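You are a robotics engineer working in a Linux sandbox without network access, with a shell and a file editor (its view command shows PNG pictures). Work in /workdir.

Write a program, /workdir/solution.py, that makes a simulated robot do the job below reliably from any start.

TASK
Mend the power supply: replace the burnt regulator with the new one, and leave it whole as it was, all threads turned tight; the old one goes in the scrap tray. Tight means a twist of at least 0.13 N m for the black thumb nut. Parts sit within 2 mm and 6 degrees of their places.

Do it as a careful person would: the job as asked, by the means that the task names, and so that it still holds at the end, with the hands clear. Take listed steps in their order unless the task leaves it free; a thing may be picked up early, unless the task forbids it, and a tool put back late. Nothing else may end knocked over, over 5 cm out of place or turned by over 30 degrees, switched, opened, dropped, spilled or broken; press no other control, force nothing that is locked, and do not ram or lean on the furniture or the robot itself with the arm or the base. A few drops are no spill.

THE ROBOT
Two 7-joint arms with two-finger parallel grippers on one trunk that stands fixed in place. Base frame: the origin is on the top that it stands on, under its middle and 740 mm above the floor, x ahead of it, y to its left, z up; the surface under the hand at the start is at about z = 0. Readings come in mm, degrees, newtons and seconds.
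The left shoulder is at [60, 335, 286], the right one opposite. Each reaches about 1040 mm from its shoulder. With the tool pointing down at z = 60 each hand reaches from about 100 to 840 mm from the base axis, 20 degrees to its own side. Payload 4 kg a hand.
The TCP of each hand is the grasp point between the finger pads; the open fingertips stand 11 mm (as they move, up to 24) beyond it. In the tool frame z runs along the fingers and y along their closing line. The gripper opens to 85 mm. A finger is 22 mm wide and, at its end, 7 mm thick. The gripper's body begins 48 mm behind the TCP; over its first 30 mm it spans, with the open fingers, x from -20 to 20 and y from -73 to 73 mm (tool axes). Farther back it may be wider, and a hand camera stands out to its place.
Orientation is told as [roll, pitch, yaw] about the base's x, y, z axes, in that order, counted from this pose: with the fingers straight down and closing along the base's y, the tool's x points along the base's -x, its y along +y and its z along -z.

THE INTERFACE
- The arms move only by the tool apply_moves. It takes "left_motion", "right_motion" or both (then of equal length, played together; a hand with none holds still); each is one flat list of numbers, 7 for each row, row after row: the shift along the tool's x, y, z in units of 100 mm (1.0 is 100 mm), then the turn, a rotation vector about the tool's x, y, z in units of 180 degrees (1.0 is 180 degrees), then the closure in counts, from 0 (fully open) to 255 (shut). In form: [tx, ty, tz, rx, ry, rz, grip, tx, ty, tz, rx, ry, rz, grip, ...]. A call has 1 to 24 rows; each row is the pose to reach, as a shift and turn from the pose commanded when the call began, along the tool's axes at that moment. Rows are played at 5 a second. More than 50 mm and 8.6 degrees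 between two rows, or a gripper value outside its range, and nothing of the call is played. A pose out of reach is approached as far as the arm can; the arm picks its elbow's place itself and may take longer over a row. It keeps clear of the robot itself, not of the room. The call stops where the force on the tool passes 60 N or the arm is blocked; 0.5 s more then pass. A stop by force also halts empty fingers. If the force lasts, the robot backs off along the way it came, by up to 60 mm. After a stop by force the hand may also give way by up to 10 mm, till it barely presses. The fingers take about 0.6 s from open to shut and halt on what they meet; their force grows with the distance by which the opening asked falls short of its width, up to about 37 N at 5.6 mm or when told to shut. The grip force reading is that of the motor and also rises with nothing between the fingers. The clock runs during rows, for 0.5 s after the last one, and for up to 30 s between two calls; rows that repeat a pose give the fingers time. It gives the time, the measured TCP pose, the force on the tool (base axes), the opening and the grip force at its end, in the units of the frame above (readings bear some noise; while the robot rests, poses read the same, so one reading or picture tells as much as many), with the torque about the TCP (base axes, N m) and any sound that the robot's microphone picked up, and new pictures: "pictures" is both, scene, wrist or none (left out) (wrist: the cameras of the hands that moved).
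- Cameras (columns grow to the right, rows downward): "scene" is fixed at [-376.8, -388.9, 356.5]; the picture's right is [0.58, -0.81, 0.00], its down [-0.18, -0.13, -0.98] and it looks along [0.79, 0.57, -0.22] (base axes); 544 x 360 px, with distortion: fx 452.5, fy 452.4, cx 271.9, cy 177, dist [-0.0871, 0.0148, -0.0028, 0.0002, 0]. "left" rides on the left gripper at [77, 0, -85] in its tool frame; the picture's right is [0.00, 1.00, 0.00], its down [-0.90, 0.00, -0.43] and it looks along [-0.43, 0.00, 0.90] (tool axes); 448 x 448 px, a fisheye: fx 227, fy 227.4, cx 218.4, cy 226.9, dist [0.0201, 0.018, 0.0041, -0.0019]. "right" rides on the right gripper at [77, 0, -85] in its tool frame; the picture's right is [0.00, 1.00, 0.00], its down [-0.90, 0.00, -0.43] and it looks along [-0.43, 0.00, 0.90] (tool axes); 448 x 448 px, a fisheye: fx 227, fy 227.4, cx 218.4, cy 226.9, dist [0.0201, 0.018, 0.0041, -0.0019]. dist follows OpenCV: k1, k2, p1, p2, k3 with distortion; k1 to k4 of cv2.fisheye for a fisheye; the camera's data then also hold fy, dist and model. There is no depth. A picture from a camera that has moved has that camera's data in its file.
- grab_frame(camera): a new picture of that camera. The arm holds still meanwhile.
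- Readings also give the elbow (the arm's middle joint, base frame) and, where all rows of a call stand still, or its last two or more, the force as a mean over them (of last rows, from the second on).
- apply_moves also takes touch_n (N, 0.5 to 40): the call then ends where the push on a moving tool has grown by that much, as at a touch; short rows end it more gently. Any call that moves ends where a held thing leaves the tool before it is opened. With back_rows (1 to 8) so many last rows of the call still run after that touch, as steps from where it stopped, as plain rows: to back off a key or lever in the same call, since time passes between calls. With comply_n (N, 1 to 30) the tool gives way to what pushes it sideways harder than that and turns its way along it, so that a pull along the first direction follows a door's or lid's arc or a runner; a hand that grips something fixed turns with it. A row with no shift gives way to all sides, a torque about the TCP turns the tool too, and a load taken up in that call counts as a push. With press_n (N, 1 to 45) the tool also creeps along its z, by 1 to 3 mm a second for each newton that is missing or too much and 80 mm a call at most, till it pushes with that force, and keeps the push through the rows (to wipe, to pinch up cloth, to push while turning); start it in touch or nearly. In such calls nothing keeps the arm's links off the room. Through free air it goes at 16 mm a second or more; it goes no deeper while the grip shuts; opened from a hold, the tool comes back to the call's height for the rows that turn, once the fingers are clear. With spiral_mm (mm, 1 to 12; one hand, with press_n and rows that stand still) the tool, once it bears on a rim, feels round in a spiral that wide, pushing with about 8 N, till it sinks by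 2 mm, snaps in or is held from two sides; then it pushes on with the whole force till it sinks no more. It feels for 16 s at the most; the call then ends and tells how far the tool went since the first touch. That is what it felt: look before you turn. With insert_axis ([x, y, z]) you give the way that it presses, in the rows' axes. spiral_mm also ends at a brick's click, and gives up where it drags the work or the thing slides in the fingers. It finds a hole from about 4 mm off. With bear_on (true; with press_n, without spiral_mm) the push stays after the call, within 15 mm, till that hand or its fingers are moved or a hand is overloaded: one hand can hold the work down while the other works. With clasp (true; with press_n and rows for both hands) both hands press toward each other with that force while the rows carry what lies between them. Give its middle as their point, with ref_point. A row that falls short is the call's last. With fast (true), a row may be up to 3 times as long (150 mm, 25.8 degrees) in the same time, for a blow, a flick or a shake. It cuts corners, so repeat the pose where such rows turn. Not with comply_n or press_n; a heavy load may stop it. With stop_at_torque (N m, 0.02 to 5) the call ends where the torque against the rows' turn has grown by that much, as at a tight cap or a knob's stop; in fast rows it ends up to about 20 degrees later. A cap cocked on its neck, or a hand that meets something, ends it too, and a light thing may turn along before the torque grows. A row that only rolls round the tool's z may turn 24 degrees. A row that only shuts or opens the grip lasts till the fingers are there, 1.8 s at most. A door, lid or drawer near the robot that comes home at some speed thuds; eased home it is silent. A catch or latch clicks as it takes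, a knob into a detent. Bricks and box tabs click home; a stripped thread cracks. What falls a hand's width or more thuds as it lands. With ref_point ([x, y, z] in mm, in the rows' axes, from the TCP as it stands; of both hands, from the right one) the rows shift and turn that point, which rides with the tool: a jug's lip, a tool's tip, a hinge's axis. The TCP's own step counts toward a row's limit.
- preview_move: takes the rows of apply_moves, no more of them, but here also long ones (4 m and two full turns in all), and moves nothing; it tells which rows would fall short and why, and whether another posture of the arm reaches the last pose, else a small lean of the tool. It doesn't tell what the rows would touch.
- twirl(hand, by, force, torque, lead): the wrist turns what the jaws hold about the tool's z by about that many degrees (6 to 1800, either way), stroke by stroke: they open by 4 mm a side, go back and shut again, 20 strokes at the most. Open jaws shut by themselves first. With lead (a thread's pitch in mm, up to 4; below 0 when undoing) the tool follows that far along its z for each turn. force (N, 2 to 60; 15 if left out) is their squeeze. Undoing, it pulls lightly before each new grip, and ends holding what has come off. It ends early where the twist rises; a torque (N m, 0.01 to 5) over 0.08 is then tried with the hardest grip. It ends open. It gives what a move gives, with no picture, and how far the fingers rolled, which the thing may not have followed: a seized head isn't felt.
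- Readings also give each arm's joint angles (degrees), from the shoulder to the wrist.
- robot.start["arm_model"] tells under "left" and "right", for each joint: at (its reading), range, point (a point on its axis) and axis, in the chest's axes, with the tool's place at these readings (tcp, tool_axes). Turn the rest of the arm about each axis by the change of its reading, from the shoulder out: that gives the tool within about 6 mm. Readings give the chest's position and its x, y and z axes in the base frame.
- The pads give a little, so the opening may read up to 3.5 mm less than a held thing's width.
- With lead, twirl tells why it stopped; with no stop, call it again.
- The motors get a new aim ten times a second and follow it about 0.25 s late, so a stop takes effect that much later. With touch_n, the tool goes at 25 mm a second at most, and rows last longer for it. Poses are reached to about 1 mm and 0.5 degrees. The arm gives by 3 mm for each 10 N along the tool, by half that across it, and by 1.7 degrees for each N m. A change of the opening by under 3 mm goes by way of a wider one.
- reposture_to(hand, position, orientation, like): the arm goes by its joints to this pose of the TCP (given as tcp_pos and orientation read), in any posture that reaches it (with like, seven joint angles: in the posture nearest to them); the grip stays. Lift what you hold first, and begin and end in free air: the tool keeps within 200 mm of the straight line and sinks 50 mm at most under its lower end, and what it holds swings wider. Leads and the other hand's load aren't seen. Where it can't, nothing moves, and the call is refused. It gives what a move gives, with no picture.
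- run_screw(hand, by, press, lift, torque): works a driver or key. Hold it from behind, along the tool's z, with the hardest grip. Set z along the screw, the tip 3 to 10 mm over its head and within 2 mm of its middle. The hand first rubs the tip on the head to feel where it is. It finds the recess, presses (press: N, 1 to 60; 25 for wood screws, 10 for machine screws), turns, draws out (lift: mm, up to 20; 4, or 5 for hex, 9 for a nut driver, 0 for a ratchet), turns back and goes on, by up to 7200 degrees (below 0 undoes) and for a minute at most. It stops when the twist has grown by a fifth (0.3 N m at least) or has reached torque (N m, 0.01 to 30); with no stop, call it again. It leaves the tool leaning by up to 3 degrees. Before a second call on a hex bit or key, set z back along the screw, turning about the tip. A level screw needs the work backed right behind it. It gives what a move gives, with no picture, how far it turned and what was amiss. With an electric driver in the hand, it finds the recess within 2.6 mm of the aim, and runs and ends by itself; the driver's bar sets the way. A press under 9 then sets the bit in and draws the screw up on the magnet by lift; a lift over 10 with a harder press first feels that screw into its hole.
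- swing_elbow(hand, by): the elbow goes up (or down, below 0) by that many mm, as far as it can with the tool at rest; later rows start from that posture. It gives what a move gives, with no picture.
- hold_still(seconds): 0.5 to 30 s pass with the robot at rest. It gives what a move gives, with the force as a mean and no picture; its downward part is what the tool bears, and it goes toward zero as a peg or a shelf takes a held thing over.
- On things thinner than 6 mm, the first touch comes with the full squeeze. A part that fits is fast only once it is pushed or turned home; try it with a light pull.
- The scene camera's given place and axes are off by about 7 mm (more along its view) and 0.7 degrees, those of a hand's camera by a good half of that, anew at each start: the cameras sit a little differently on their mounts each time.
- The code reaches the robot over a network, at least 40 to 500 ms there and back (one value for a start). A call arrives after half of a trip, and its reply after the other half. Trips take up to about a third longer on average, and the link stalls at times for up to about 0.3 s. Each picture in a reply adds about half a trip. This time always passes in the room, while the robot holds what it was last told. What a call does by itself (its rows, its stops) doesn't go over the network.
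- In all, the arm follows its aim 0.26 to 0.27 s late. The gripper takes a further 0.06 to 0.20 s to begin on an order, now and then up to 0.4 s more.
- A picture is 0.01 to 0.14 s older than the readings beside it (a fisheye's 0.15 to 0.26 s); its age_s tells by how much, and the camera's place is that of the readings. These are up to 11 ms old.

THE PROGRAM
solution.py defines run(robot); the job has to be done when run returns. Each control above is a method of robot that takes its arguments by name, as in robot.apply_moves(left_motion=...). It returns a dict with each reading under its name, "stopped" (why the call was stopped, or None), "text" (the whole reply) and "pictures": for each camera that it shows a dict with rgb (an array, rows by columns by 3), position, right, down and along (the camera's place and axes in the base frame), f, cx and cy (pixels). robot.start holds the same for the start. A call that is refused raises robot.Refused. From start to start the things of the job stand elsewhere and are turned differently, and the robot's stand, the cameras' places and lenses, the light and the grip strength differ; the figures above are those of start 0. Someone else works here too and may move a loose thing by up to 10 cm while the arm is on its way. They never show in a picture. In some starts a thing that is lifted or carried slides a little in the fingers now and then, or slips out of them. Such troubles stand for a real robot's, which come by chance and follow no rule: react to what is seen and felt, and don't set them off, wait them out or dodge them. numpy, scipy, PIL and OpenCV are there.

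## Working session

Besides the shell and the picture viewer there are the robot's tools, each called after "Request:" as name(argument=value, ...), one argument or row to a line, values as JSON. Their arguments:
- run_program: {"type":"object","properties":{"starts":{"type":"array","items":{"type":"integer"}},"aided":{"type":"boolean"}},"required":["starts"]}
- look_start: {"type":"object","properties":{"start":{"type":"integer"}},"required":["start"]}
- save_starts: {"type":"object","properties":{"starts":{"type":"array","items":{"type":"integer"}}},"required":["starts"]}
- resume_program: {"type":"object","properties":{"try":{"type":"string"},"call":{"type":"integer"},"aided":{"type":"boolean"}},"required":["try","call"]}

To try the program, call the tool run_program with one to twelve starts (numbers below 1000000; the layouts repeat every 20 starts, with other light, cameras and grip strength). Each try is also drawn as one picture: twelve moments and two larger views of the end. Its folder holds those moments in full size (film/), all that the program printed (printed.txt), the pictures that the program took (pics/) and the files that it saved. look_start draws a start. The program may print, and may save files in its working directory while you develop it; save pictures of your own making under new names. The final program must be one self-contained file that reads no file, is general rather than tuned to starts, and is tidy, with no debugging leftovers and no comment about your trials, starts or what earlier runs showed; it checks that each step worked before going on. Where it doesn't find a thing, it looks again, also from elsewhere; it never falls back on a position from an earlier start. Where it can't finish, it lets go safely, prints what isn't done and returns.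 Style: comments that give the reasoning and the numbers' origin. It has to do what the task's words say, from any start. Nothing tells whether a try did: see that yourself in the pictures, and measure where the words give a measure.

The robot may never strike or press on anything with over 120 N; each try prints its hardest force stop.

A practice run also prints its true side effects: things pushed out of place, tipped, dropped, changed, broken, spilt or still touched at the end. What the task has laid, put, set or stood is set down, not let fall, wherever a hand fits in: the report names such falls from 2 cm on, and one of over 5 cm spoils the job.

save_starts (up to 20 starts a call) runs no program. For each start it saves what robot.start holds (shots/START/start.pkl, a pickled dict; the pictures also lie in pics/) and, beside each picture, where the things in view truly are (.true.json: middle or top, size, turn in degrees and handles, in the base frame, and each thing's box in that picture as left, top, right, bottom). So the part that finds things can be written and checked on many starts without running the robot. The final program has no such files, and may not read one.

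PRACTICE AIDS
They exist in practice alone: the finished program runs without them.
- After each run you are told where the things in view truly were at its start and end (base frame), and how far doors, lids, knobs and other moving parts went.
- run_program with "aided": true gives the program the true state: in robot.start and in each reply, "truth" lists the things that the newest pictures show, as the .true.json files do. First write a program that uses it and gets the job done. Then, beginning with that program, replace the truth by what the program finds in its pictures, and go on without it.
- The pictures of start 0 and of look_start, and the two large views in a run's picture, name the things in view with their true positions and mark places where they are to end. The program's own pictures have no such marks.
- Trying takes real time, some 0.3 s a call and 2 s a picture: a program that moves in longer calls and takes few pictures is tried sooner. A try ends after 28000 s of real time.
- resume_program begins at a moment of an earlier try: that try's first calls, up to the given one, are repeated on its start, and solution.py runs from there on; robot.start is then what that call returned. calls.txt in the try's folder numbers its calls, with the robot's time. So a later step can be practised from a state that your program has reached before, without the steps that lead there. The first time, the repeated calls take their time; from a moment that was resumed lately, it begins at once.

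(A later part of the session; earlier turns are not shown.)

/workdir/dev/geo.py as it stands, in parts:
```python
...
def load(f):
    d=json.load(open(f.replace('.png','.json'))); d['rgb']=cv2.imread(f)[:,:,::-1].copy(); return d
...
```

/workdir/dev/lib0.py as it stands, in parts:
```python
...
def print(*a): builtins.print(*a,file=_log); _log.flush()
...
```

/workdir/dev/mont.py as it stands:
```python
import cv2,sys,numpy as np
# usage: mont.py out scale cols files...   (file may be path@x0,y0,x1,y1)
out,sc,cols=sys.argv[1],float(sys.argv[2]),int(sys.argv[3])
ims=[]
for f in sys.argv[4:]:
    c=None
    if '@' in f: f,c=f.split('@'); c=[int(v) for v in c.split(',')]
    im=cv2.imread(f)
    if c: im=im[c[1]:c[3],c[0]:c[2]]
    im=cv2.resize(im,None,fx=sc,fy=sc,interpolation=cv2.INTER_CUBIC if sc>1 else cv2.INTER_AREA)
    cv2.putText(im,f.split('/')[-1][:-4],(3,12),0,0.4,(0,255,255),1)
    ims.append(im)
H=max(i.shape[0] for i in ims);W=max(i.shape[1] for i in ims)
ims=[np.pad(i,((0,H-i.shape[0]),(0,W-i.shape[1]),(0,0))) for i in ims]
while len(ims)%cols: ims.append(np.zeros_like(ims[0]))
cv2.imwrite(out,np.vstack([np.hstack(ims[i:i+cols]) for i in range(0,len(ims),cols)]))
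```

View /workdir/start0/pics/000_right.png

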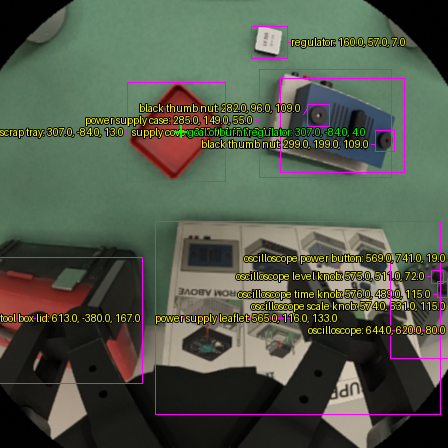

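```bash
cd /workdir; ls runs; ls runs/012*/ runs/012*/pics | head -80; cat runs/012*/log.txt | cut -c1-220 | head -120; cat survey.py
```

```text
002_start1
003_start9
004_start0
005_start0
006_start0
007_start0
008_start0
009_start0
010_start0
011_start0
012_start0
runs/012_start0/:
calls.txt
film
film.png
log.txt
pics
printed.txt
solution.py

runs/012_start0/pics:
266_right.json
266_right.png
269_right.json
269_right.png
272_right.json
272_right.png
288_right.json
288_right.png
291_right.json
291_right.png
295_right.json
295_right.png
306_right.json
306_right.png
310_right.json
310_right.png
313_right.json
313_right.png
324_right.json
324_right.png
336_right.json
336_right.png
339_right.json
339_right.png
342_right.json
342_right.png
356_right.json
356_right.png
358_right.json
358_right.png
360_right.json
360_right.png
363_right.json
363_right.png
367_right.json
367_right.png
370_right.json
370_right.png
374_right.json
374_right.png
377_right.json
377_right.png
380_right.json
380_right.png
    err [-0.8  0.1  0. ]
    err [ 0.1 -0.8  0. ]
    err [1. 0. 0.]
    err [0.1 0.7 0. ]
     T regulator [291.0, 149.0, 63.0] [40.0, 36.0, 14.0] -100.0 0 [56.0, 71.0] 
     T burnt regulator [308.0, -86.0, 11.0] [40.0, 36.0, 14.0] -100.0 0 [4.0, 18.0] 
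regulator down (seat 77.6) t 384.3 p [289.9, 149.7, 84.1] o [0.3, -0.1, -100.2] F [0.4, -0.1, 1.0] T [0.01, 0.0, -0.03] gap 36.0 stopped in row 5 (right hand): the force on the tool changed
spiral t 389.0 p [291.2, 146.7, 78.8] o [0.0, 0.2, -99.6] F [-0.25, -0.2, 6.92] T [-0.01, 0.0, 0.03] gap 36.0 stopped in row 3 (right hand): it sank and bears again, or i
['the right tool went since the first touch: [1.3, -2.4, -5.0]', 'stopped in row 3 (right hand): it sank and bears again, or is held from two sides; the commanded pose is now the measured one']
     T power supply case [285.0, 148.0, 55.0] [172.0, 124.0, 110.0] -100.0 0 [0.0, 110.0] 
     T regulator [291.0, 147.0, 55.0] [40.0, 36.0, 14.0] -100.0 0 [48.0, 62.0] 
     T burnt regulator [308.0, -86.0, 11.0] [40.0, 36.0, 14.0] -100.0 0 [4.0, 18.0] 
     T regulator [291.0, 147.0, 55.0] [40.0, 36.0, 14.0] -100.0 0 [48.0, 62.0] 
     T burnt regulator [308.0, -86.0, 11.0] [40.0, 36.0, 14.0] -100.0 0 [4.0, 18.0] 
    err [-0.5 -1.1  0. ]
    err [-0.5  0.4  0. ]
    err [-0.5  0.3  0. ]
    err [ 0.7 -0.2  0. ]
grip t 401.8 p [410.3, -161.0, 26.0] o [-0.1, 0.1, -99.6] F [-0.31, -0.1, 0.05] T [0.02, 0.04, 0.02] gap 50.0 
    err [-1.8  1.7  0. ]
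    err [ 0.7 -0.7  0. ]
    err [ 0.5 -0.7  0. ]
    err [ 0.4 -0.5  0. ]
     T heat sink [292.0, 150.0, 97.0] [78.0, 50.0, 28.0] -100.0 0 [83.0, 111.0] 
sink down (seat 88) t 413.5 p [291.7, 149.5, 99.8] o [-0.1, 0.1, -99.6] F [0.5, 0.3, -0.4] T [0.02, 0.0, -0.01] gap 50.0 stopped in row 8 (right hand): the force on the tool changed
spiral t 419.4 p [290.7, 146.7, 87.9] o [-0.3, 0.2, -99.8] F [0.06, -0.35, 5.78] T [0.03, 0.01, 0.0] gap 50.0 stopped in row 3 (right hand): it sank and bears again, or i
['the right tool went since the first touch: [-0.9, -2.5, -12.0]', 'stopped in row 3 (right hand): it sank and bears again, or is held from two sides; the commanded pose is now the measured one']
     T power supply case [285.0, 148.0, 55.0] [172.0, 124.0, 110.0] -100.0 0 [0.0, 110.0] 
     T heat sink [291.0, 148.0, 76.0] [78.0, 50.0, 28.0] -100.0 0 [62.0, 90.0] 
     T heat sink [291.0, 148.0, 76.0] [78.0, 50.0, 28.0] -100.0 0 [62.0, 90.0] 
    err [-0.7 -0.1  0. ]
    err [-0.8 -0.1  0. ]
    err [0.4 0.6 0. ]
    err [-0.7 -0.1  0. ]
grip t 432.4 p [328.7, -230.0, 23.9] o [-0.3, 0.2, -99.7] F [-0.78, -0.08, 1.92] T [-0.01, 0.0, 0.04] gap 50.1 
    err [0.2 0.  0. ]
     T cooling fan [290.0, 147.0, 94.0] [50.0, 50.0, 15.0] -100.0 2 [86.0, 103.0] 
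fan down (seat 106) t 440.6 p [290.6, 147.3, 113.4] o [-0.2, 0.1, -99.8] F [1.2, 1.7, 1.3] T [-0.02, -0.1, -0.01] gap 50.1 stopped in row 4 (right hand): the force on the tool changed
spiral t 457.8 p [289.8, 148.3, 112.7] o [0.7, -0.4, -99.9] F [0.89, 0.14, 7.75] T [-0.44, -0.27, -0.04] gap 50.1 
['the right tool went since the first touch: [-0.8, 1.0, -0.3]']
     T power supply case [285.0, 148.0, 55.0] [172.0, 124.0, 110.0] -100.0 0 [0.0, 110.0] 
     T cooling fan [290.0, 147.0, 90.0] [50.0, 50.0, 15.0] -100.0 1 [82.0, 99.0] 
     T cooling fan [290.0, 147.0, 91.0] [50.0, 50.0, 15.0] -100.0 0 [83.0, 98.0] 
roll 89.90000000000003 t 463.9 p [284.4, 149.2, 194.4] o [0.2, -0.3, 170.8] F [-0.3, -0.2, 0.2] T [-0.01, -0.03, 0.0] gap 66.1 
    J [96.5, 46.0, 62.1, 79.9, -40.7, 78.2, -42.8] [150.0, -290.0]
    err [11.1 -4.   0. ]
    err [ 2.3 -1.   0. ]
    err [ 0.3 -0.7  0. ]
    err [-0.2  0.2  0. ]
grip t 472.6 p [290.0, 309.6, 79.7] o [-0.5, -1.0, 170.7] F [0.04, -0.92, 1.84] T [-0.02, 0.01, -0.08] gap 11.9 
    err [ 5.3 -4.2  0. ]
    err [ 0.9 -0.2  0. ]
    err [ 0.9 -0.2  0. ]
    err [0.1 0.6 0. ]
cover skirt t 485.6 p [289.2, 147.6, 141.3] o [-0.6, -0.9, 170.8] F [-0.1, -0.7, 0.3] T [-0.01, -0.1, 0.02] gap 11.9 
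    err [ 6.6 -3.4  0. ]
    err [ 3.3 -0.6  0. ]
    err [-0.5 -0.3  0. ]
    err [0.2 0.  0. ]
     T supply cover [290.0, 148.0, 95.0] [132.0, 76.0, 72.0] -100.0 1 [59.0, 132.0] 
cover down (seat 129.5) t 490.6 p [290.3, 146.9, 138.4] o [-0.7, -0.7, 170.5] F [2.1, -1.7, -0.4] T [-0.08, -0.12, 0.0] gap 11.9 stopped in row 3 (right hand): the force on the tool changed
spiral t 493.3 p [291.8, 147.6, 127.6] o [0.1, -1.6, 170.2] F [1.72, -1.66, 2.72] T [-0.01, 0.01, -0.03] gap 11.9 stopped in row 3 (right hand): it sank and bears again, or i
['the right tool went since the first touch: [0.7, 0.5, -7.7]', 'stopped in row 3 (right hand): it sank and bears again, or is held from two sides; the commanded pose is now the measured one']
     T power supply case [285.0, 148.0, 55.0] [172.0, 124.0, 110.0] -100.0 0 [0.0, 110.0] 
     T supply cover [291.0, 148.0, 84.0] [132.0, 76.0, 72.0] -100.0 0 [48.0, 120.0] 
     T supply cover [291.0, 148.0, 84.0] [132.0, 76.0, 72.0] -100.0 0 [48.0, 120.0] 
roll -200 t 501.3 p [398.5, 19.0, 200.1] o [0.8, 1.6, 10.3] F [-0.2, -0.6, -0.5] T [0.0, 0.02, 0.02] gap 36.4 
    J [7.0, 62.3, -91.0, 85.1, 60.8, 92.6, 97.1] [360.0, -80.0]
    err [-1.6 -0.7  0. ]
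    err [-0.1  0.2  0. ]
grip t 505.1 p [398.5, 19.4, 24.4] o [0.7, 1.6, 10.2] F [-0.26, 0.07, 1.25] T [0.0, -0.05, 0.0] gap 22.0 
 t 508.7 p [281.2, 93.6, 200.2] o [0.6, 1.5, 10.2] F [-0.3, 0.3, -0.5] T [-0.03, 0.03, -0.02] gap 22.0 
[360.0, -100.0]
    err [0.6 1.9 0. ]
    err [-0.7  0.   0. ]
    err [-0.7  0.1  0. ]
    err [ 0.2 -0.9  0. ]
     T black thumb nut [401.0, 70.0, 6.0] [22.0, 22.0, 12.0] 52.0 0 [0.0, 12.0] 
     T black thumb nut [281.0, 96.0, 121.0] [22.0, 22.0, 12.0] 53.0 2 [114.0, 127.0] 
nut down t 515.1 p [280.9, 96.6, 134.2] o [0.7, 1.7, 10.2] F [-0.2, -0.4, 0.8] T [-0.03, -0.03, 0.01] gap 22.0 stopped in row 5 (right hand): the force on the tool changed
     T black thumb nut [401.0, 70.0, 6.0] [22.0, 22.0, 12.0] 52.0 0 [0.0, 12.0] 
     T black thumb nut [281.0, 97.0, 116.0] [22.0, 22.0, 12.0] 53.0 2 [110.0, 123.0] 
roll 330 t 520.6 p [280.2, 95.4, 130.9] o [1.4, 1.0, 40.1] F [0.1, -5.9, -5.6] T [-0.09, 0.03, 0.01] gap 22.0 
    J [103.9, 63.0, 87.9, 96.2, -63.9, 86.8, -149.1] [30.0, -360.0]
[]
     T black thumb nut [401.0, 70.0, 6.0] [22.0, 22.0, 12.0] 52.0 0 [0.0, 12.0] 
     T black thumb nut [280.0, 96.0, 113.0] [22.0, 22.0, 12.0] 79.0 0 [107.0, 119.0] 
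roll -330 t 527.0 p [280.7, 98.0, 133.2] o [0.7, 1.6, 10.4] F [0.0, 0.2, 0.1] T [0.01, -0.02, -0.03] gap 34.7 
    J [24.5, 56.8, -72.8, 92.1, 54.4, 73.7, 84.1] [350.0, -100.0]
roll 330 t 532.7 p [280.9, 95.9, 132.3] o [1.4, 1.1, 40.1] F [-3.1, -3.4, -0.1] T [-0.11, -0.02, 0.0] gap 21.9 
    J [103.8, 64.5, 90.0, 95.9, -65.3, 89.1, -148.4] [30.0, -360.0]
[]
     T black thumb nut [401.0, 70.0, 6.0] [22.0, 22.0, 12.0] 52.0 0 [0.0, 12.0] 
     T black thumb nut [280.0, 96.0, 112.0] [22.0, 22.0, 12.0] 108.0 0 [106.0, 118.0] 
roll -330 t 539.5 p [280.6, 96.8, 132.1] o [0.7, 1.5, 10.5] F [0.9, -0.7, 0.1] T [0.01, 0.02, -0.03] gap 34.4 
    J [23.9, 58.3, -75.1, 92.5, 56.5, 75.2, 82.7] [360.0, -100.0]
roll 330 t 545.2 p [280.7, 95.8, 131.0] o [1.0, 1.1, 40.0] F [-4.3, -7.6, 0.4] T [-0.17, 0.09, 0.04] gap 21.8 
    J [103.9, 65.2, 90.5, 95.7, -65.5, 89.6, -148.5] [30.0, -360.0]
[]
     T black thumb nut [401.0, 70.0, 6.0] [22.0, 22.0, 12.0] 52.0 0 [0.0, 12.0] 
     T black thumb nut [280.0, 96.0, 112.0] [22.0, 22.0, 12.0] 141.0 0 [106.0, 118.0] 
roll -330 t 551.9 p [280.8, 96.9, 131.6] o [0.7, 1.7, 10.3] F [-1.0, -0.1, -0.4] T [-0.03, 0.02, 0.02] gap 34.5 
    J [24.0, 58.0, -74.5, 92.4, 55.9, 74.7, 83.0] [350.0, -100.0]
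roll 330 t 557.4 p [281.1, 96.0, 130.5] o [1.2, 1.2, 40.3] F [-1.9, -5.5, 0.8] T [-0.01, 0.17, 0.05] gap 21.7 
    J [103.8, 66.6, 92.3, 95.7, -66.9, 91.5, -147.4] [30.0, -360.0]
[]
     T black thumb nut [401.0, 70.0, 6.0] [22.0, 22.0, 12.0] 52.0 0 [0.0, 12.0] 
     T black thumb nut [280.0, 96.0, 111.0] [22.0, 22.0, 12.0] 168.0 0 [105.0, 117.0] 
roll -330 t 563.8 p [281.3, 97.1, 130.9] o [0.8, 1.6, 10.5] F [-0.2, 0.2, 0.7] T [-0.02, 0.01, 0.0] gap 34.9 
    J [23.8, 58.6, -75.4, 92.5, 56.8, 75.2, 82.6] [360.0, -100.0]
roll 330 t 569.5 p [281.3, 95.8, 129.8] o [1.3, 1.1, 40.0] F [-3.2, -6.1, -0.1] T [0.01, 0.06, 0.03] gap 21.7 
    J [103.8, 65.1, 90.3, 96.0, -65.8, 89.4, -148.2] [30.0, -360.0]
[]
     T black thumb nut [401.0, 70.0, 6.0] [22.0, 22.0, 12.0] 52.0 0 [0.0, 12.0] 
     T black thumb nut [280.0, 96.0, 110.0] [22.0, 22.0, 12.0] -163.0 0 [104.0, 116.0] 
roll -330 t 576.0 p [280.3, 97.7, 131.1] o [0.8, 1.7, 10.3] F [0.4, -0.4, 0.8] T [0.01, -0.03, -0.01] gap 34.4 
    J [24.3, 57.1, -73.0, 92.5, 54.8, 73.4, 83.7] [350.0, -100.0]
roll 330 t 581.4 p [281.0, 95.6, 129.8] o [1.2, 1.1, 40.0] F [-1.8, -6.8, -0.1] T [-0.21, 0.02, 0.04] gap 21.7 
    J [103.9, 64.8, 89.9, 95.9, -65.4, 88.9, -148.5] [30.0, -360.0]
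[]
import json, pickle, numpy as np, cv2
for s in range(20):
    d=pickle.load(open(f'shots/{s}/start.pkl','rb'))
    th={}
    for c in ('scene','right','left'):
        for t in json.load(open(f'shots/{s}/pics/000_{c}.true.json'))['things']:
            if 'size' in t and 'centre' in t:
                th[(t['name'],tuple(t['centre']))]=t
    print('START',s,'L',d['left_tcp_pos'],'R',d['right_tcp_pos'], d['left_orientation'], d['right_orientation'], 'chest', d['chest position'])
    for k,t in sorted(th.items()):
        print('   ',t['name'],t['centre'],t['size'],t['yaw'],t['foot_top_z'])
for cam in ('scene','right','left'):
    ims=[cv2.imread(f'shots/{s}/pics/000_{cam}.png') for s in range(20)]
    for part in range(2):
        sub=ims[part*10:(part+1)*10]+[np.zeros_like(ims[0])]*2
        m=np.vstack([np.hstack(sub[i*4:(i+1)*4]) for i in range(3)])
        cv2.imwrite(f'pics/m_{cam}_{part}.png',m)
```

```bash
cd /workdir; python3 - <<'E'
import json,pickle
for s in range(20):
    d=pickle.load(open(f'shots/{s}/start.pkl','rb'))
    th={}
    for c in ('scene','right','left'):
        for t in json.load(open(f'shots/{s}/pics/000_{c}.true.json'))['things']:
            if 'size' in t and 'centre' in t: th[t['name']]=t
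    f=lambda n:(f"{n[:5]}({th[n]['centre'][0]:.0f},{th[n]['centre'][1]:.0f},{th[n]['yaw']:.0f})" if n in th else '-')
    print(s,f('supply cover'),f('regulator'),f('scrap tray'),f('power supply leaflet'),f('oscilloscope'),f('tool box'),[n for n in th if n not in('supply cover','regulator','scrap tray','power supply leaflet','oscilloscope','tool box','black thumb nut','power supply case')],'L',[round(x) for x in d['left_tcp_pos']],'R',[round(x) for x in d['right_tcp_pos']])
d=pickle.load(open('shots/0/start.pkl','rb'))
print(d.keys()); print(d['arm_model']); print({k:v for k,v in d['pictures']['right'].items() if k!='rgb'})
E
```

```text
0 suppl(290,148,-100) regul(160,57,171) scrap(307,-84,-44) power(565,116,-93) oscil(644,620,-87) - [] L [468, 515, 325] R [375, -24, 286]
1 suppl(280,233,-92) regul(354,48,-39) scrap(434,-160,-90) power(537,183,-88) oscil(744,620,-87) - [] L [420, 512, 327] R [376, 24, 293]
2 suppl(332,228,-47) regul(281,-35,-12) scrap(384,-60,-90) power(647,189,-90) oscil(694,720,-87) - [] L [455, 599, 302] R [376, 9, 293]
3 suppl(241,138,-119) regul(264,-29,-117) scrap(384,-160,-90) power(625,53,-88) - - [] L [357, 290, 378] R [376, -19, 364]
4 suppl(290,230,-114) regul(194,-42,133) scrap(352,27,-170) power(577,4,-91) oscil(744,570,-87) - [] L [394, 552, 308] R [374, 43, 358]
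5 suppl(450,243,-76) regul(279,-47,174) scrap(413,-37,170) power(684,161,-82) oscil(744,670,-87) - [] L [410, 474, 272] R [376, 7, 357]
6 suppl(202,94,-66) regul(394,-156,104) scrap(434,-310,-90) power(589,70,-96) - - [] L [413, 203, 318] R [362, -102, 349]
7 suppl(270,29,-69) regul(175,-150,122) scrap(307,-163,-85) power(552,47,-69) - - [] L [420, 188, 282] R [435, -150, 362]
8 suppl(395,137,-95) regul(383,-17,103) scrap(303,-171,164) power(683,86,-80) - - [] L [378, 262, 322] R [447, -109, 317]
9 suppl(303,-51,10) regul(71,-80,-17) - - - - [] L [445, 115, 271] R [422, -183, 362]
10 suppl(139,129,-105) regul(277,-248,-89) scrap(282,-105,54) power(593,49,-89) oscil(644,570,-87) - [] L [450, 603, 270] R [375, 31, 314]
11 suppl(346,236,-22) regul(216,52,-60) scrap(358,3,95) power(641,122,-97) - - [] L [375, 502, 359] R [371, 62, 291]
12 suppl(272,-60,-118) regul(257,184,-124) scrap(334,-260,-90) power(561,79,-81) - tool (614,-480,-92) [] L [454, 70, 380] R [477, -412, 361]
13 suppl(270,209,-86) regul(444,25,-70) scrap(413,159,-86) power(660,159,-90) - - [] L [429, 457, 362] R [375, 32, 357]
14 suppl(250,-75,-107) regul(112,-34,-154) scrap(384,-260,-90) power(600,69,-109) - tool (664,-480,-92) [] L [541, 47, 287] R [488, -525, 286]
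15 suppl(389,235,-110) regul(311,10,-171) scrap(384,-110,-90) power(657,145,-93) - - [] L [380, 448, 354] R [376, -10, 345]
16 suppl(326,193,-79) regul(119,54,-97) scrap(384,-110,-90) power(651,160,-90) oscil(694,670,-87) - [] L [453, 552, 355] R [375, -28, 353]
17 suppl(232,168,-162) regul(400,36,-35) scrap(434,-160,-90) power(574,172,-86) oscil(744,620,-87) - [] L [469, 522, 342] R [375, 22, 326]
18 suppl(221,95,-125) regul(117,-113,-24) scrap(267,-104,-90) power(565,135,-100) oscil(644,620,-87) - [] L [477, 436, 306] R [367, -85, 334]
19 suppl(279,255,-141) regul(416,75,-11) scrap(265,-79,-79) power(591,241,-89) oscil(744,670,-87) - [] L [425, 634, 332] R [372, 61, 326]
dict_keys(['stopped', 'text', 't', 'left_tcp_pos', 'left_orientation', 'left_ft_force', 'left_torque', 'left_finger_gap', 'left_finger_force', 'left_joint angles', 'left_elbow', 'right_tcp_pos', 'right_orientation', 'right_ft_force', 'right_torque', 'right_finger_gap', 'right_finger_force', 'right_joint angles', 'right_elbow', 'chest position', 'chest axes', 'pictures', 'arm_model'])
{'left': {'at': [4.57, 21.92, 43.72, 81.0, -15.04, 83.0, -141.11], 'range': [[-175.0, 175.0], [-126.0, 126.0], [-175.0, 175.0], [2.0, 145.0], [-175.0, 175.0], [-117.0, 117.0], [-175.0, 175.0]], 'point': [[60.0, 330.0, -128.3], [60.4, 335.4, 0.0], [139.2, 335.5, 195.2], [221.2, 324.3, 388.7], [386.0, 449.2, 361.8], [467.9, 515.1, 348.9], [468.1, 515.1, 181.5]], 'axis': [[0.0, 0.0, -1.0], [0.0797, 0.9968, 0.0], [0.3721, -0.0297, 0.9277], [-0.5816, 0.7715, 0.258], [0.7727, 0.623, -0.1213], [-0.6276, 0.7785, 0.0005], [0.0001, 0.0007, -1.0]], 'slides': [False, False, False, False, False, False, False], 'tcp': [468.1, 515.2, 39.4], 'tool_axes': [[-1.0, 0.0002, -0.0001], [0.0002, 1.0, 0.0007], [0.0001, 0.0007, -1.0]]}, 'right': {'at':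 [41.86, 19.22, -2.97, 87.02, 1.02, 73.78, 135.04], 'range': [[-175.0, 175.0], [-126.0, 126.0], [-175.0, 175.0], [2.0, 145.0], [-175.0, 175.0], [-117.0, 117.0], [-175.0, 175.0]], 'point': [[60.0, -330.0, -128.3], [63.6, -334.0, 0.0], [119.4, -292.5, 198.7], [166.5, -241.8, 397.4], [303.7, -95.8, 339.4], [375.5, -23.8, 309.8], [375.4, -23.7, 142.3]], 'axis': [[0.0, 0.0, 1.0], [-0.6674, 0.7447, 0.0], [-0.2452, -0.2197, -0.9443], [-0.7029, 0.7111, 0.017], [-0.6795, -0.6784, 0.2792], [-0.7065, 0.7077, 0.0], [-0.0001, 0.0, 1.0]], 'slides': [False, False, False, False, False, False, False], 'tcp': [375.4, -23.7, 0.3], 'tool_axes': [[-1.0, 0.0001, -0.0001], [0.0001, 1.0, 0.0], [0.0001, 0.0, -1.0]]}}
{'position': array([299.2, -24.2, 372.1]), 'right': array([-0.e+00,  1.e+00,  2.e-04]), 'down': array([ 9.027e-01, -1.000e-04,  4.302e-01]), 'along': array([ 4.302e-01,  3.000e-04, -9.027e-01]), 'f': 227.0, 'cx': 218.4, 'cy': 226.9, 'fy': 227.4, 'dist': array([ 0.0201,  0.018 ,  0.0041, -0.0019]), 'model': 'fisheye', 'age_s': 0.199}
```

View /workdir/pics/m_right_0.png

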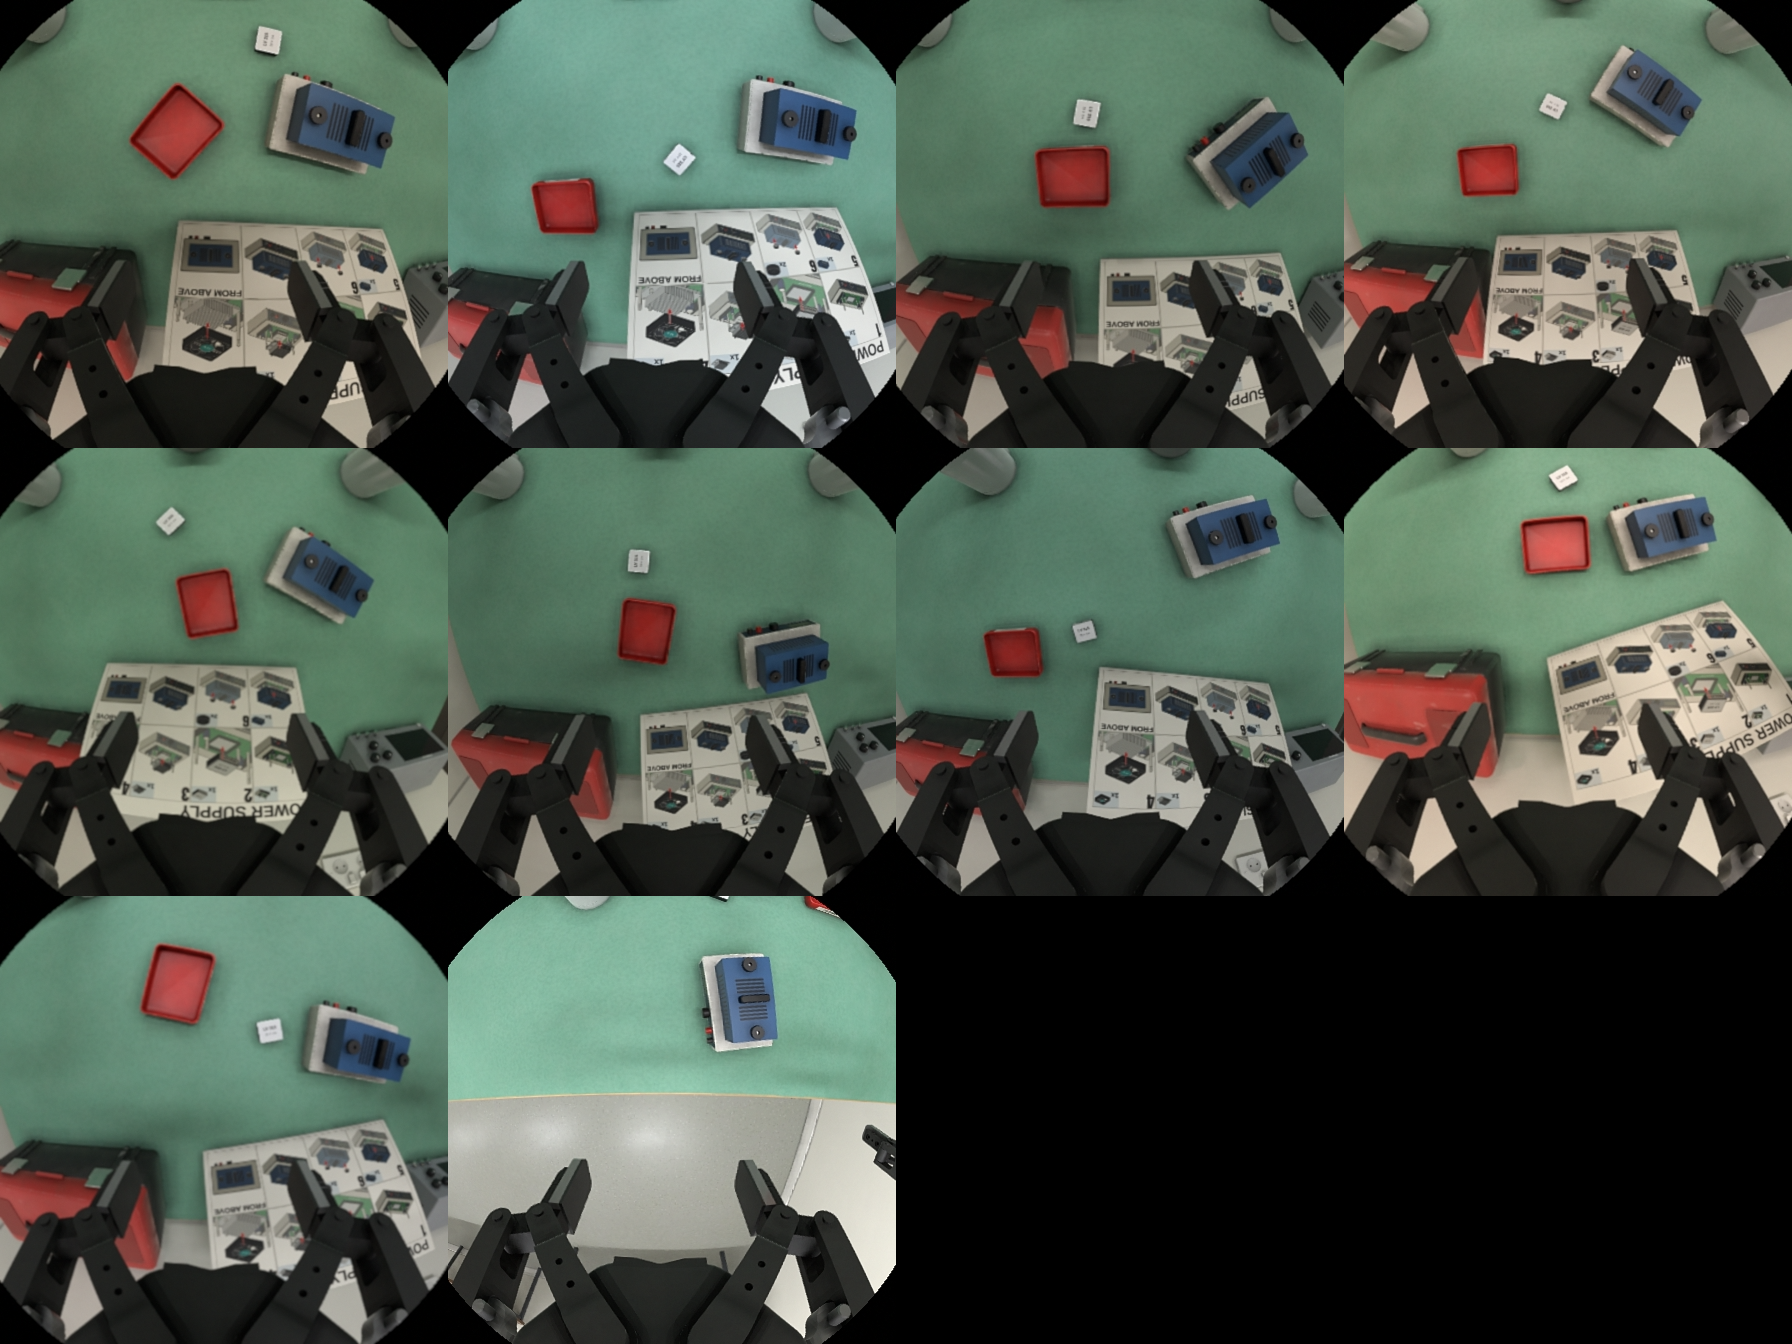

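```bash
cd /workdir; ls runs/009_start0/pics/*.png runs/010_start0/pics/*.png runs/011_start0/pics/*.png | xargs -n1 basename | tr '\n' ' '; python3 dev/mont.py pics/a.png 1 4 runs/012_start0/pics/{266,272,288,295,306,313,324,336,339,342,356,358}_right.png
```

```text
148_right.png 153_right.png 159_right.png 164_right.png 165_right.png 169_right.png 170_right.png 174_right.png 175_right.png 177_right.png 180_right.png 185_right.png 191_right.png 197_right.png 204_right.png 208_right.png 213_right.png 215_right.png 221_right.png 229_right.png 235_right.png 239_right.png 244_right.png 246_right.png 215_right.png 220_right.png 226_right.png 233_right.png 237_right.png 241_right.png 243_right.png 252_right.png 259_right.png 
```

View /workdir/pics/a.png

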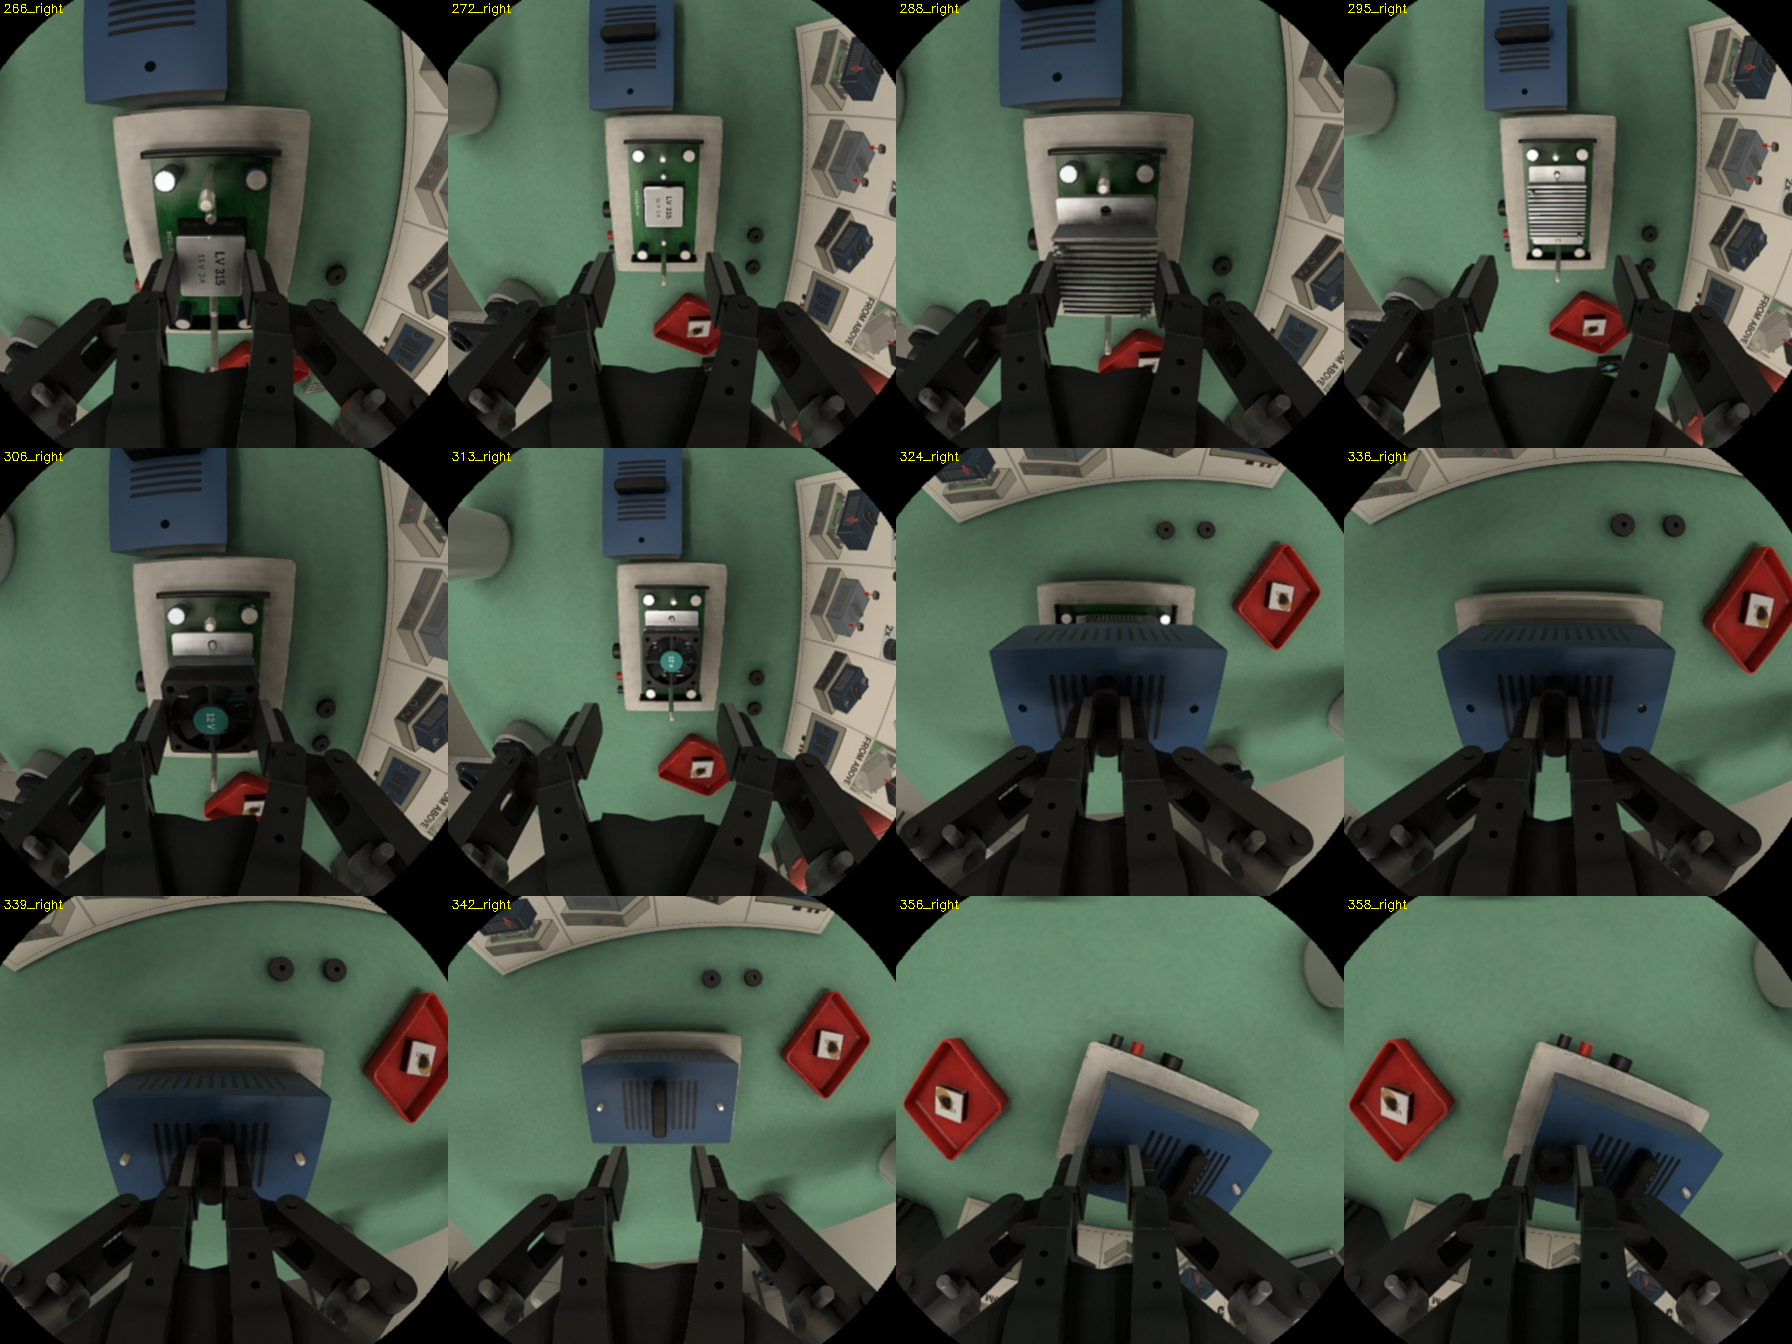

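```bash
cd /workdir; cat runs/012*/log.txt | cut -c1-260 | tail -n +121; cat runs/012*/printed.txt | tail -20 | cut -c1-400; tail -30 dev/e8.py; echo; head -40 runs/007_start0/printed.txt | cut -c1-230; ls runs/007_start0
```

```text
     T black thumb nut [401.0, 70.0, 6.0] [22.0, 22.0, 12.0] 52.0 0 [0.0, 12.0] 
     T black thumb nut [280.0, 96.0, 109.0] [22.0, 22.0, 12.0] -131.0 0 [103.0, 115.0] 
roll -330 t 588.1 p [281.3, 97.1, 130.5] o [0.7, 1.5, 10.4] F [1.1, 0.0, 0.1] T [-0.02, 0.0, 0.02] gap 35.1 
    J [23.6, 59.7, -76.7, 92.5, 58.0, 76.3, 81.7] [350.0, -100.0]
roll 330 t 592.8 p [279.8, 96.3, 129.3] o [0.7, -1.4, 138.2] F [-0.5, -0.4, 0.1] T [-0.1, 0.03, -0.15] gap 21.4 stopped in row 12 (right hand): the torque grew by the amoun
    J [82.9, 36.8, 33.5, 95.4, -25.3, 55.9, -81.7] [120.0, -330.0]
['stopped in row 12 (right hand): the torque grew by the amount asked; the commanded pose is now the measured one']
     T black thumb nut [401.0, 70.0, 6.0] [22.0, 22.0, 12.0] 52.0 0 [0.0, 12.0] 
     T black thumb nut [280.0, 96.0, 109.0] [22.0, 22.0, 12.0] -8.0 0 [103.0, 115.0] 
def run(robot):
    a = Arm(robot,'right')
    c=np.array([290.7,147.3]); a.R=down(-99.8); a.grip=255
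    insert(a,c+[-0.3,0.3],77.6,6,'regulator')
    a.go(grip=cnt(52)); a.go([*c,180]); tsnap(a,'regulator')
    a.go([410,-160,180],grip=cnt(66)); centre(a,[410,-160,26]); a.go(grip=255); a.show('grip'); a.go([410,-160,180]); a.go([*c,180])
    insert(a,c+[1.5,1.5],88,18,'sink')
    a.go(grip=cnt(66)); a.go([*c,180]); tsnap(a,'sink')
    a.go([329,-231,180]); centre(a,[329,-231,23]); a.go(grip=255); a.show('grip'); a.go([329,-231,180]); a.go([*c,180])
    insert(a,c,106,7,'fan')
    a.go(grip=cnt(66)); a.go([*c,200]); tsnap(a,'fan')
    yawto(a,170.2); a.go([289.3,310,200],grip=cnt(36)); centre(a,[289.3,310,81.5]); a.go(grip=255); a.show('grip'); a.go([289.3,310,210]); a.go([*c,210]); a.snap()
    centre(a,[*c,195]); touch(a,145,step=4); a.show('cover skirt')
    insert(a,c,129.5,10,'cover')
    a.go(grip=cnt(36)); a.go([*c,200]); tsnap(a,'cover')
    a.go([398,19,200]); roll(a,-200,a.grip); centre(a,[398.4,19,26]); a.go(grip=255); a.show('grip'); a.go([398,19,200]); a.go([281.8,96,200]); a.show()
    print(a.last.get("right joints allow a turn about the tool's z of"))
    centre(a,[281.8,96,139]); tsnap(a,'nut'); touch(a,125); a.show('nut down'); tsnap(a,'nut')
    for k in range(9):
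        p=a.p.copy(); R=a.R.copy()
        roll(a,330,255,dz=(2 if k==0 else 0.7),stop_at_torque=0.2); print(extra(a.last)); tsnap(a,'nut')
        if a.last['stopped']: break
        roll(a,-330,cnt(34),dz=-1 if k==0 else 0)
    a.go()

roll -330 t 56.4 p [281.8, 95.9, 130.6] o [-0.1, -0.3, 40.7] F [-1.9, 0.7, -4.9] T [0.06, -0.11, 0.01] gap 21.9 gf 37.2 stop None
    J [25.0, 57.0, -73.3, 93.3, 56.9, 74.3, 111.9] [360.0, -70.0]
2 pull dz 0.0 F [-0.08, 1.31, -8.64]
roll 330 t 63.8 p [281.8, 96.7, 130.1] o [-0.3, -0.1, 70.6] F [0.4, 0.7, -0.1] T [0.04, 0.0, 0.0] gap 34.8 gf 0.0 stop None
    J [103.8, 56.0, 78.5, 96.4, -56.4, 76.6, -124.3] [50.0, -360.0]
roll -330 t 69.7 p [282.2, 96.3, 131.5] o [-0.3, -0.3, 40.5] F [2.6, -1.3, -0.6] T [0.03, -0.11, -0.05] gap 21.6 gf 37.3 stop None
    J [24.4, 60.1, -77.9, 93.1, 60.4, 78.2, 109.5] [360.0, -70.0]
3 pull dz 0.0 F [1.92, -2.4, -4.72]
roll 330 t 77.3 p [282.9, 96.6, 132.3] o [-0.2, -0.1, 70.7] F [-0.6, 0.2, -0.5] T [0.04, 0.03, 0.02] gap 34.3 gf 0.1 stop None
    J [101.9, 51.6, 72.0, 96.1, -51.5, 72.0, -127.8] [50.0, -360.0]
roll -330 t 83.0 p [282.3, 96.3, 132.8] o [0.0, -0.5, 40.9] F [1.0, 0.6, 1.7] T [0.01, -0.11, -0.01] gap 22.1 gf 36.8 stop None
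    J [24.1, 60.0, -78.1, 93.3, 60.5, 78.0, 109.8] [360.0, -70.0]
4 pull dz 0.0 F [1.98, 2.88, -1.87]
4 pull2 dz 0.1 F [2.5, 3.85, -5.86]
roll 330 t 91.9 p [281.5, 97.5, 133.3] o [0.0, 0.1, 70.5] F [0.0, 0.2, -1.1] T [0.0, 0.02, -0.01] gap 34.5 gf 0.1 stop None
    J [102.3, 52.4, 73.4, 95.8, -52.3, 73.4, -127.5] [50.0, -360.0]
roll -330 t 97.6 p [282.6, 96.7, 134.1] o [0.0, -0.2, 40.7] F [1.9, -0.1, 1.7] T [0.02, -0.15, -0.02] gap 22.0 gf 36.9 stop None
    J [24.8, 57.0, -73.8, 92.8, 56.7, 74.9, 112.3] [360.0, -70.0]
5 pull dz 0.0 F [3.32, 0.97, -1.34]
5 pull2 dz 0.0 F [3.05, 2.99, -5.16]
roll 330 t 106.3 p [281.3, 97.8, 133.8] o [-0.1, 0.0, 70.4] F [0.6, 0.7, -0.1] T [0.03, 0.0, -0.01] gap 33.8 gf 0.1 stop None
    J [103.2, 54.2, 76.4, 95.8, -54.4, 75.5, -126.1] [50.0, -360.0]
roll -330 t 111.7 p [282.4, 96.5, 134.4] o [0.3, 0.0, 40.6] F [2.3, 1.2, -0.2] T [0.02, -0.05, 0.01] gap 21.8 gf 37.2 stop None
    J [24.6, 57.1, -74.2, 92.8, 56.6, 74.9, 112.4] [360.0, -70.0]
6 pull dz 0.9 F [2.07, 2.0, -0.67]
6 pull2 dz 2.6 F [-0.09, 0.21, 0.19]
     T {'name': 'power supply case', 'centre': [285.0, 148.0, 55.0], 'size': [172.0, 124.0, 110.0], 'yaw': -100.0, 'tilt': 0, 'foot_top_z': [0.0, 110.0]}
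     T {'name': 'regulator', 'centre': [160.0, 57.0, 7.0], 'size': [40.0, 36.0, 14.0], 'yaw': 171.0, 'tilt': 0, 'foot_top_z': [0.0, 14.0]}
     T {'name': 'supply cover', 'centre': [291.0, 147.0, 84.0], 'size': [132.0, 76.0, 72.0], 'yaw': -100.0, 'tilt': 0, 'foot_top_z': [48.0, 120.0]}
     T {'name': 'black thumb nut', 'centre': [299.0, 198.0, 109.0], 'size': [22.0, 22.0, 12.0], 'yaw': -100.0, 'tilt': 0, 'foot_top_z': [103.0, 115.0]}
     T {'name': 'black thumb nut', 'centre': [281.0, 96.0, 132.0], 'size': [22.0, 22.0, 12.0], 'yaw': 51.0, 'tilt': 0, 'foot_top_z': [126.0, 138.0]}
     T {'name': 'scrap tray', 'top': [307.0, -84.0, 4.0], 'size': [114.0, 94.0], 'yaw': -44.0}
     T {'name': 'scrap tray', 'centre': [307.0, -84.0, 13.0], 'size': [120.0, 100.0, 26.0], 'yaw': -44.0, 'tilt': 0, 'foot_top_z': [0.0, 26.0]}
setdown t 122.1 p [399.7, 19.9, 24.3] o [0.0, 0.1, 40.6] F [0.4, 0.1, 1.1] T [-0.01, 0.01, 0.02] gap 21.8 gf 37.1 stop stopped in row 7 (right hand): the force on the tool changed by as much as was asked; the commanded pose now li
     T {'name': 'power supply case', 'centre': [285.0, 148.0, 55.0], 'size': [172.0, 124.0, 110.0], 'yaw': -100.0, 'tilt': 0, 'foot_top_z': [0.0, 110.0]}
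     T {'name': 'regulator', 'centre': [160.0, 57.0, 7.0], 'size': [40.0, 36.0, 14.0], 'yaw': 171.0, 'tilt': 0, 'foot_top_z': [0.0, 14.0]}
     T {'name': 'supply cover', 'centre': [291.0, 147.0, 84.0], 'size': [132.0, 76.0, 72.0], 'yaw': -100.0, 'tilt': 0, 'foot_top_z': [48.0, 120.0]}
     T {'name': 'black thumb nut', 'centre': [299.0, 198.0, 109.0], 'size': [22.0, 22.0, 12.0], 'yaw': -100.0, 'tilt': 0, 'foot_top_z': [103.0, 115.0]}
     T {'name': 'black thumb nut', 'centre': [399.0, 18.0, 6.0], 'size': [22.0, 22.0, 12.0], 'yaw': 53.0, 'tilt': 0, 'foot_top_z': [0.0, 12.0]}
     T {'name': 'scrap tray', 'top': [307.0, -84.0, 4.0], 'size': [114.0, 94.0], 'yaw': -44.0}
calls.txt
film
film.png
pics
printed.txt
solution.py
```

```bash
cd /workdir; python3 dev/mont.py pics/a.png 1 5 runs/010_start0/pics/{204,208,213,215,221,229,235,239,244,246}_right.png runs/011_start0/pics/{215,220,226,233,237,243,252,259}_right.png runs/009_start0/pics/{153,159}_right.png
```

```text
(no output)
```

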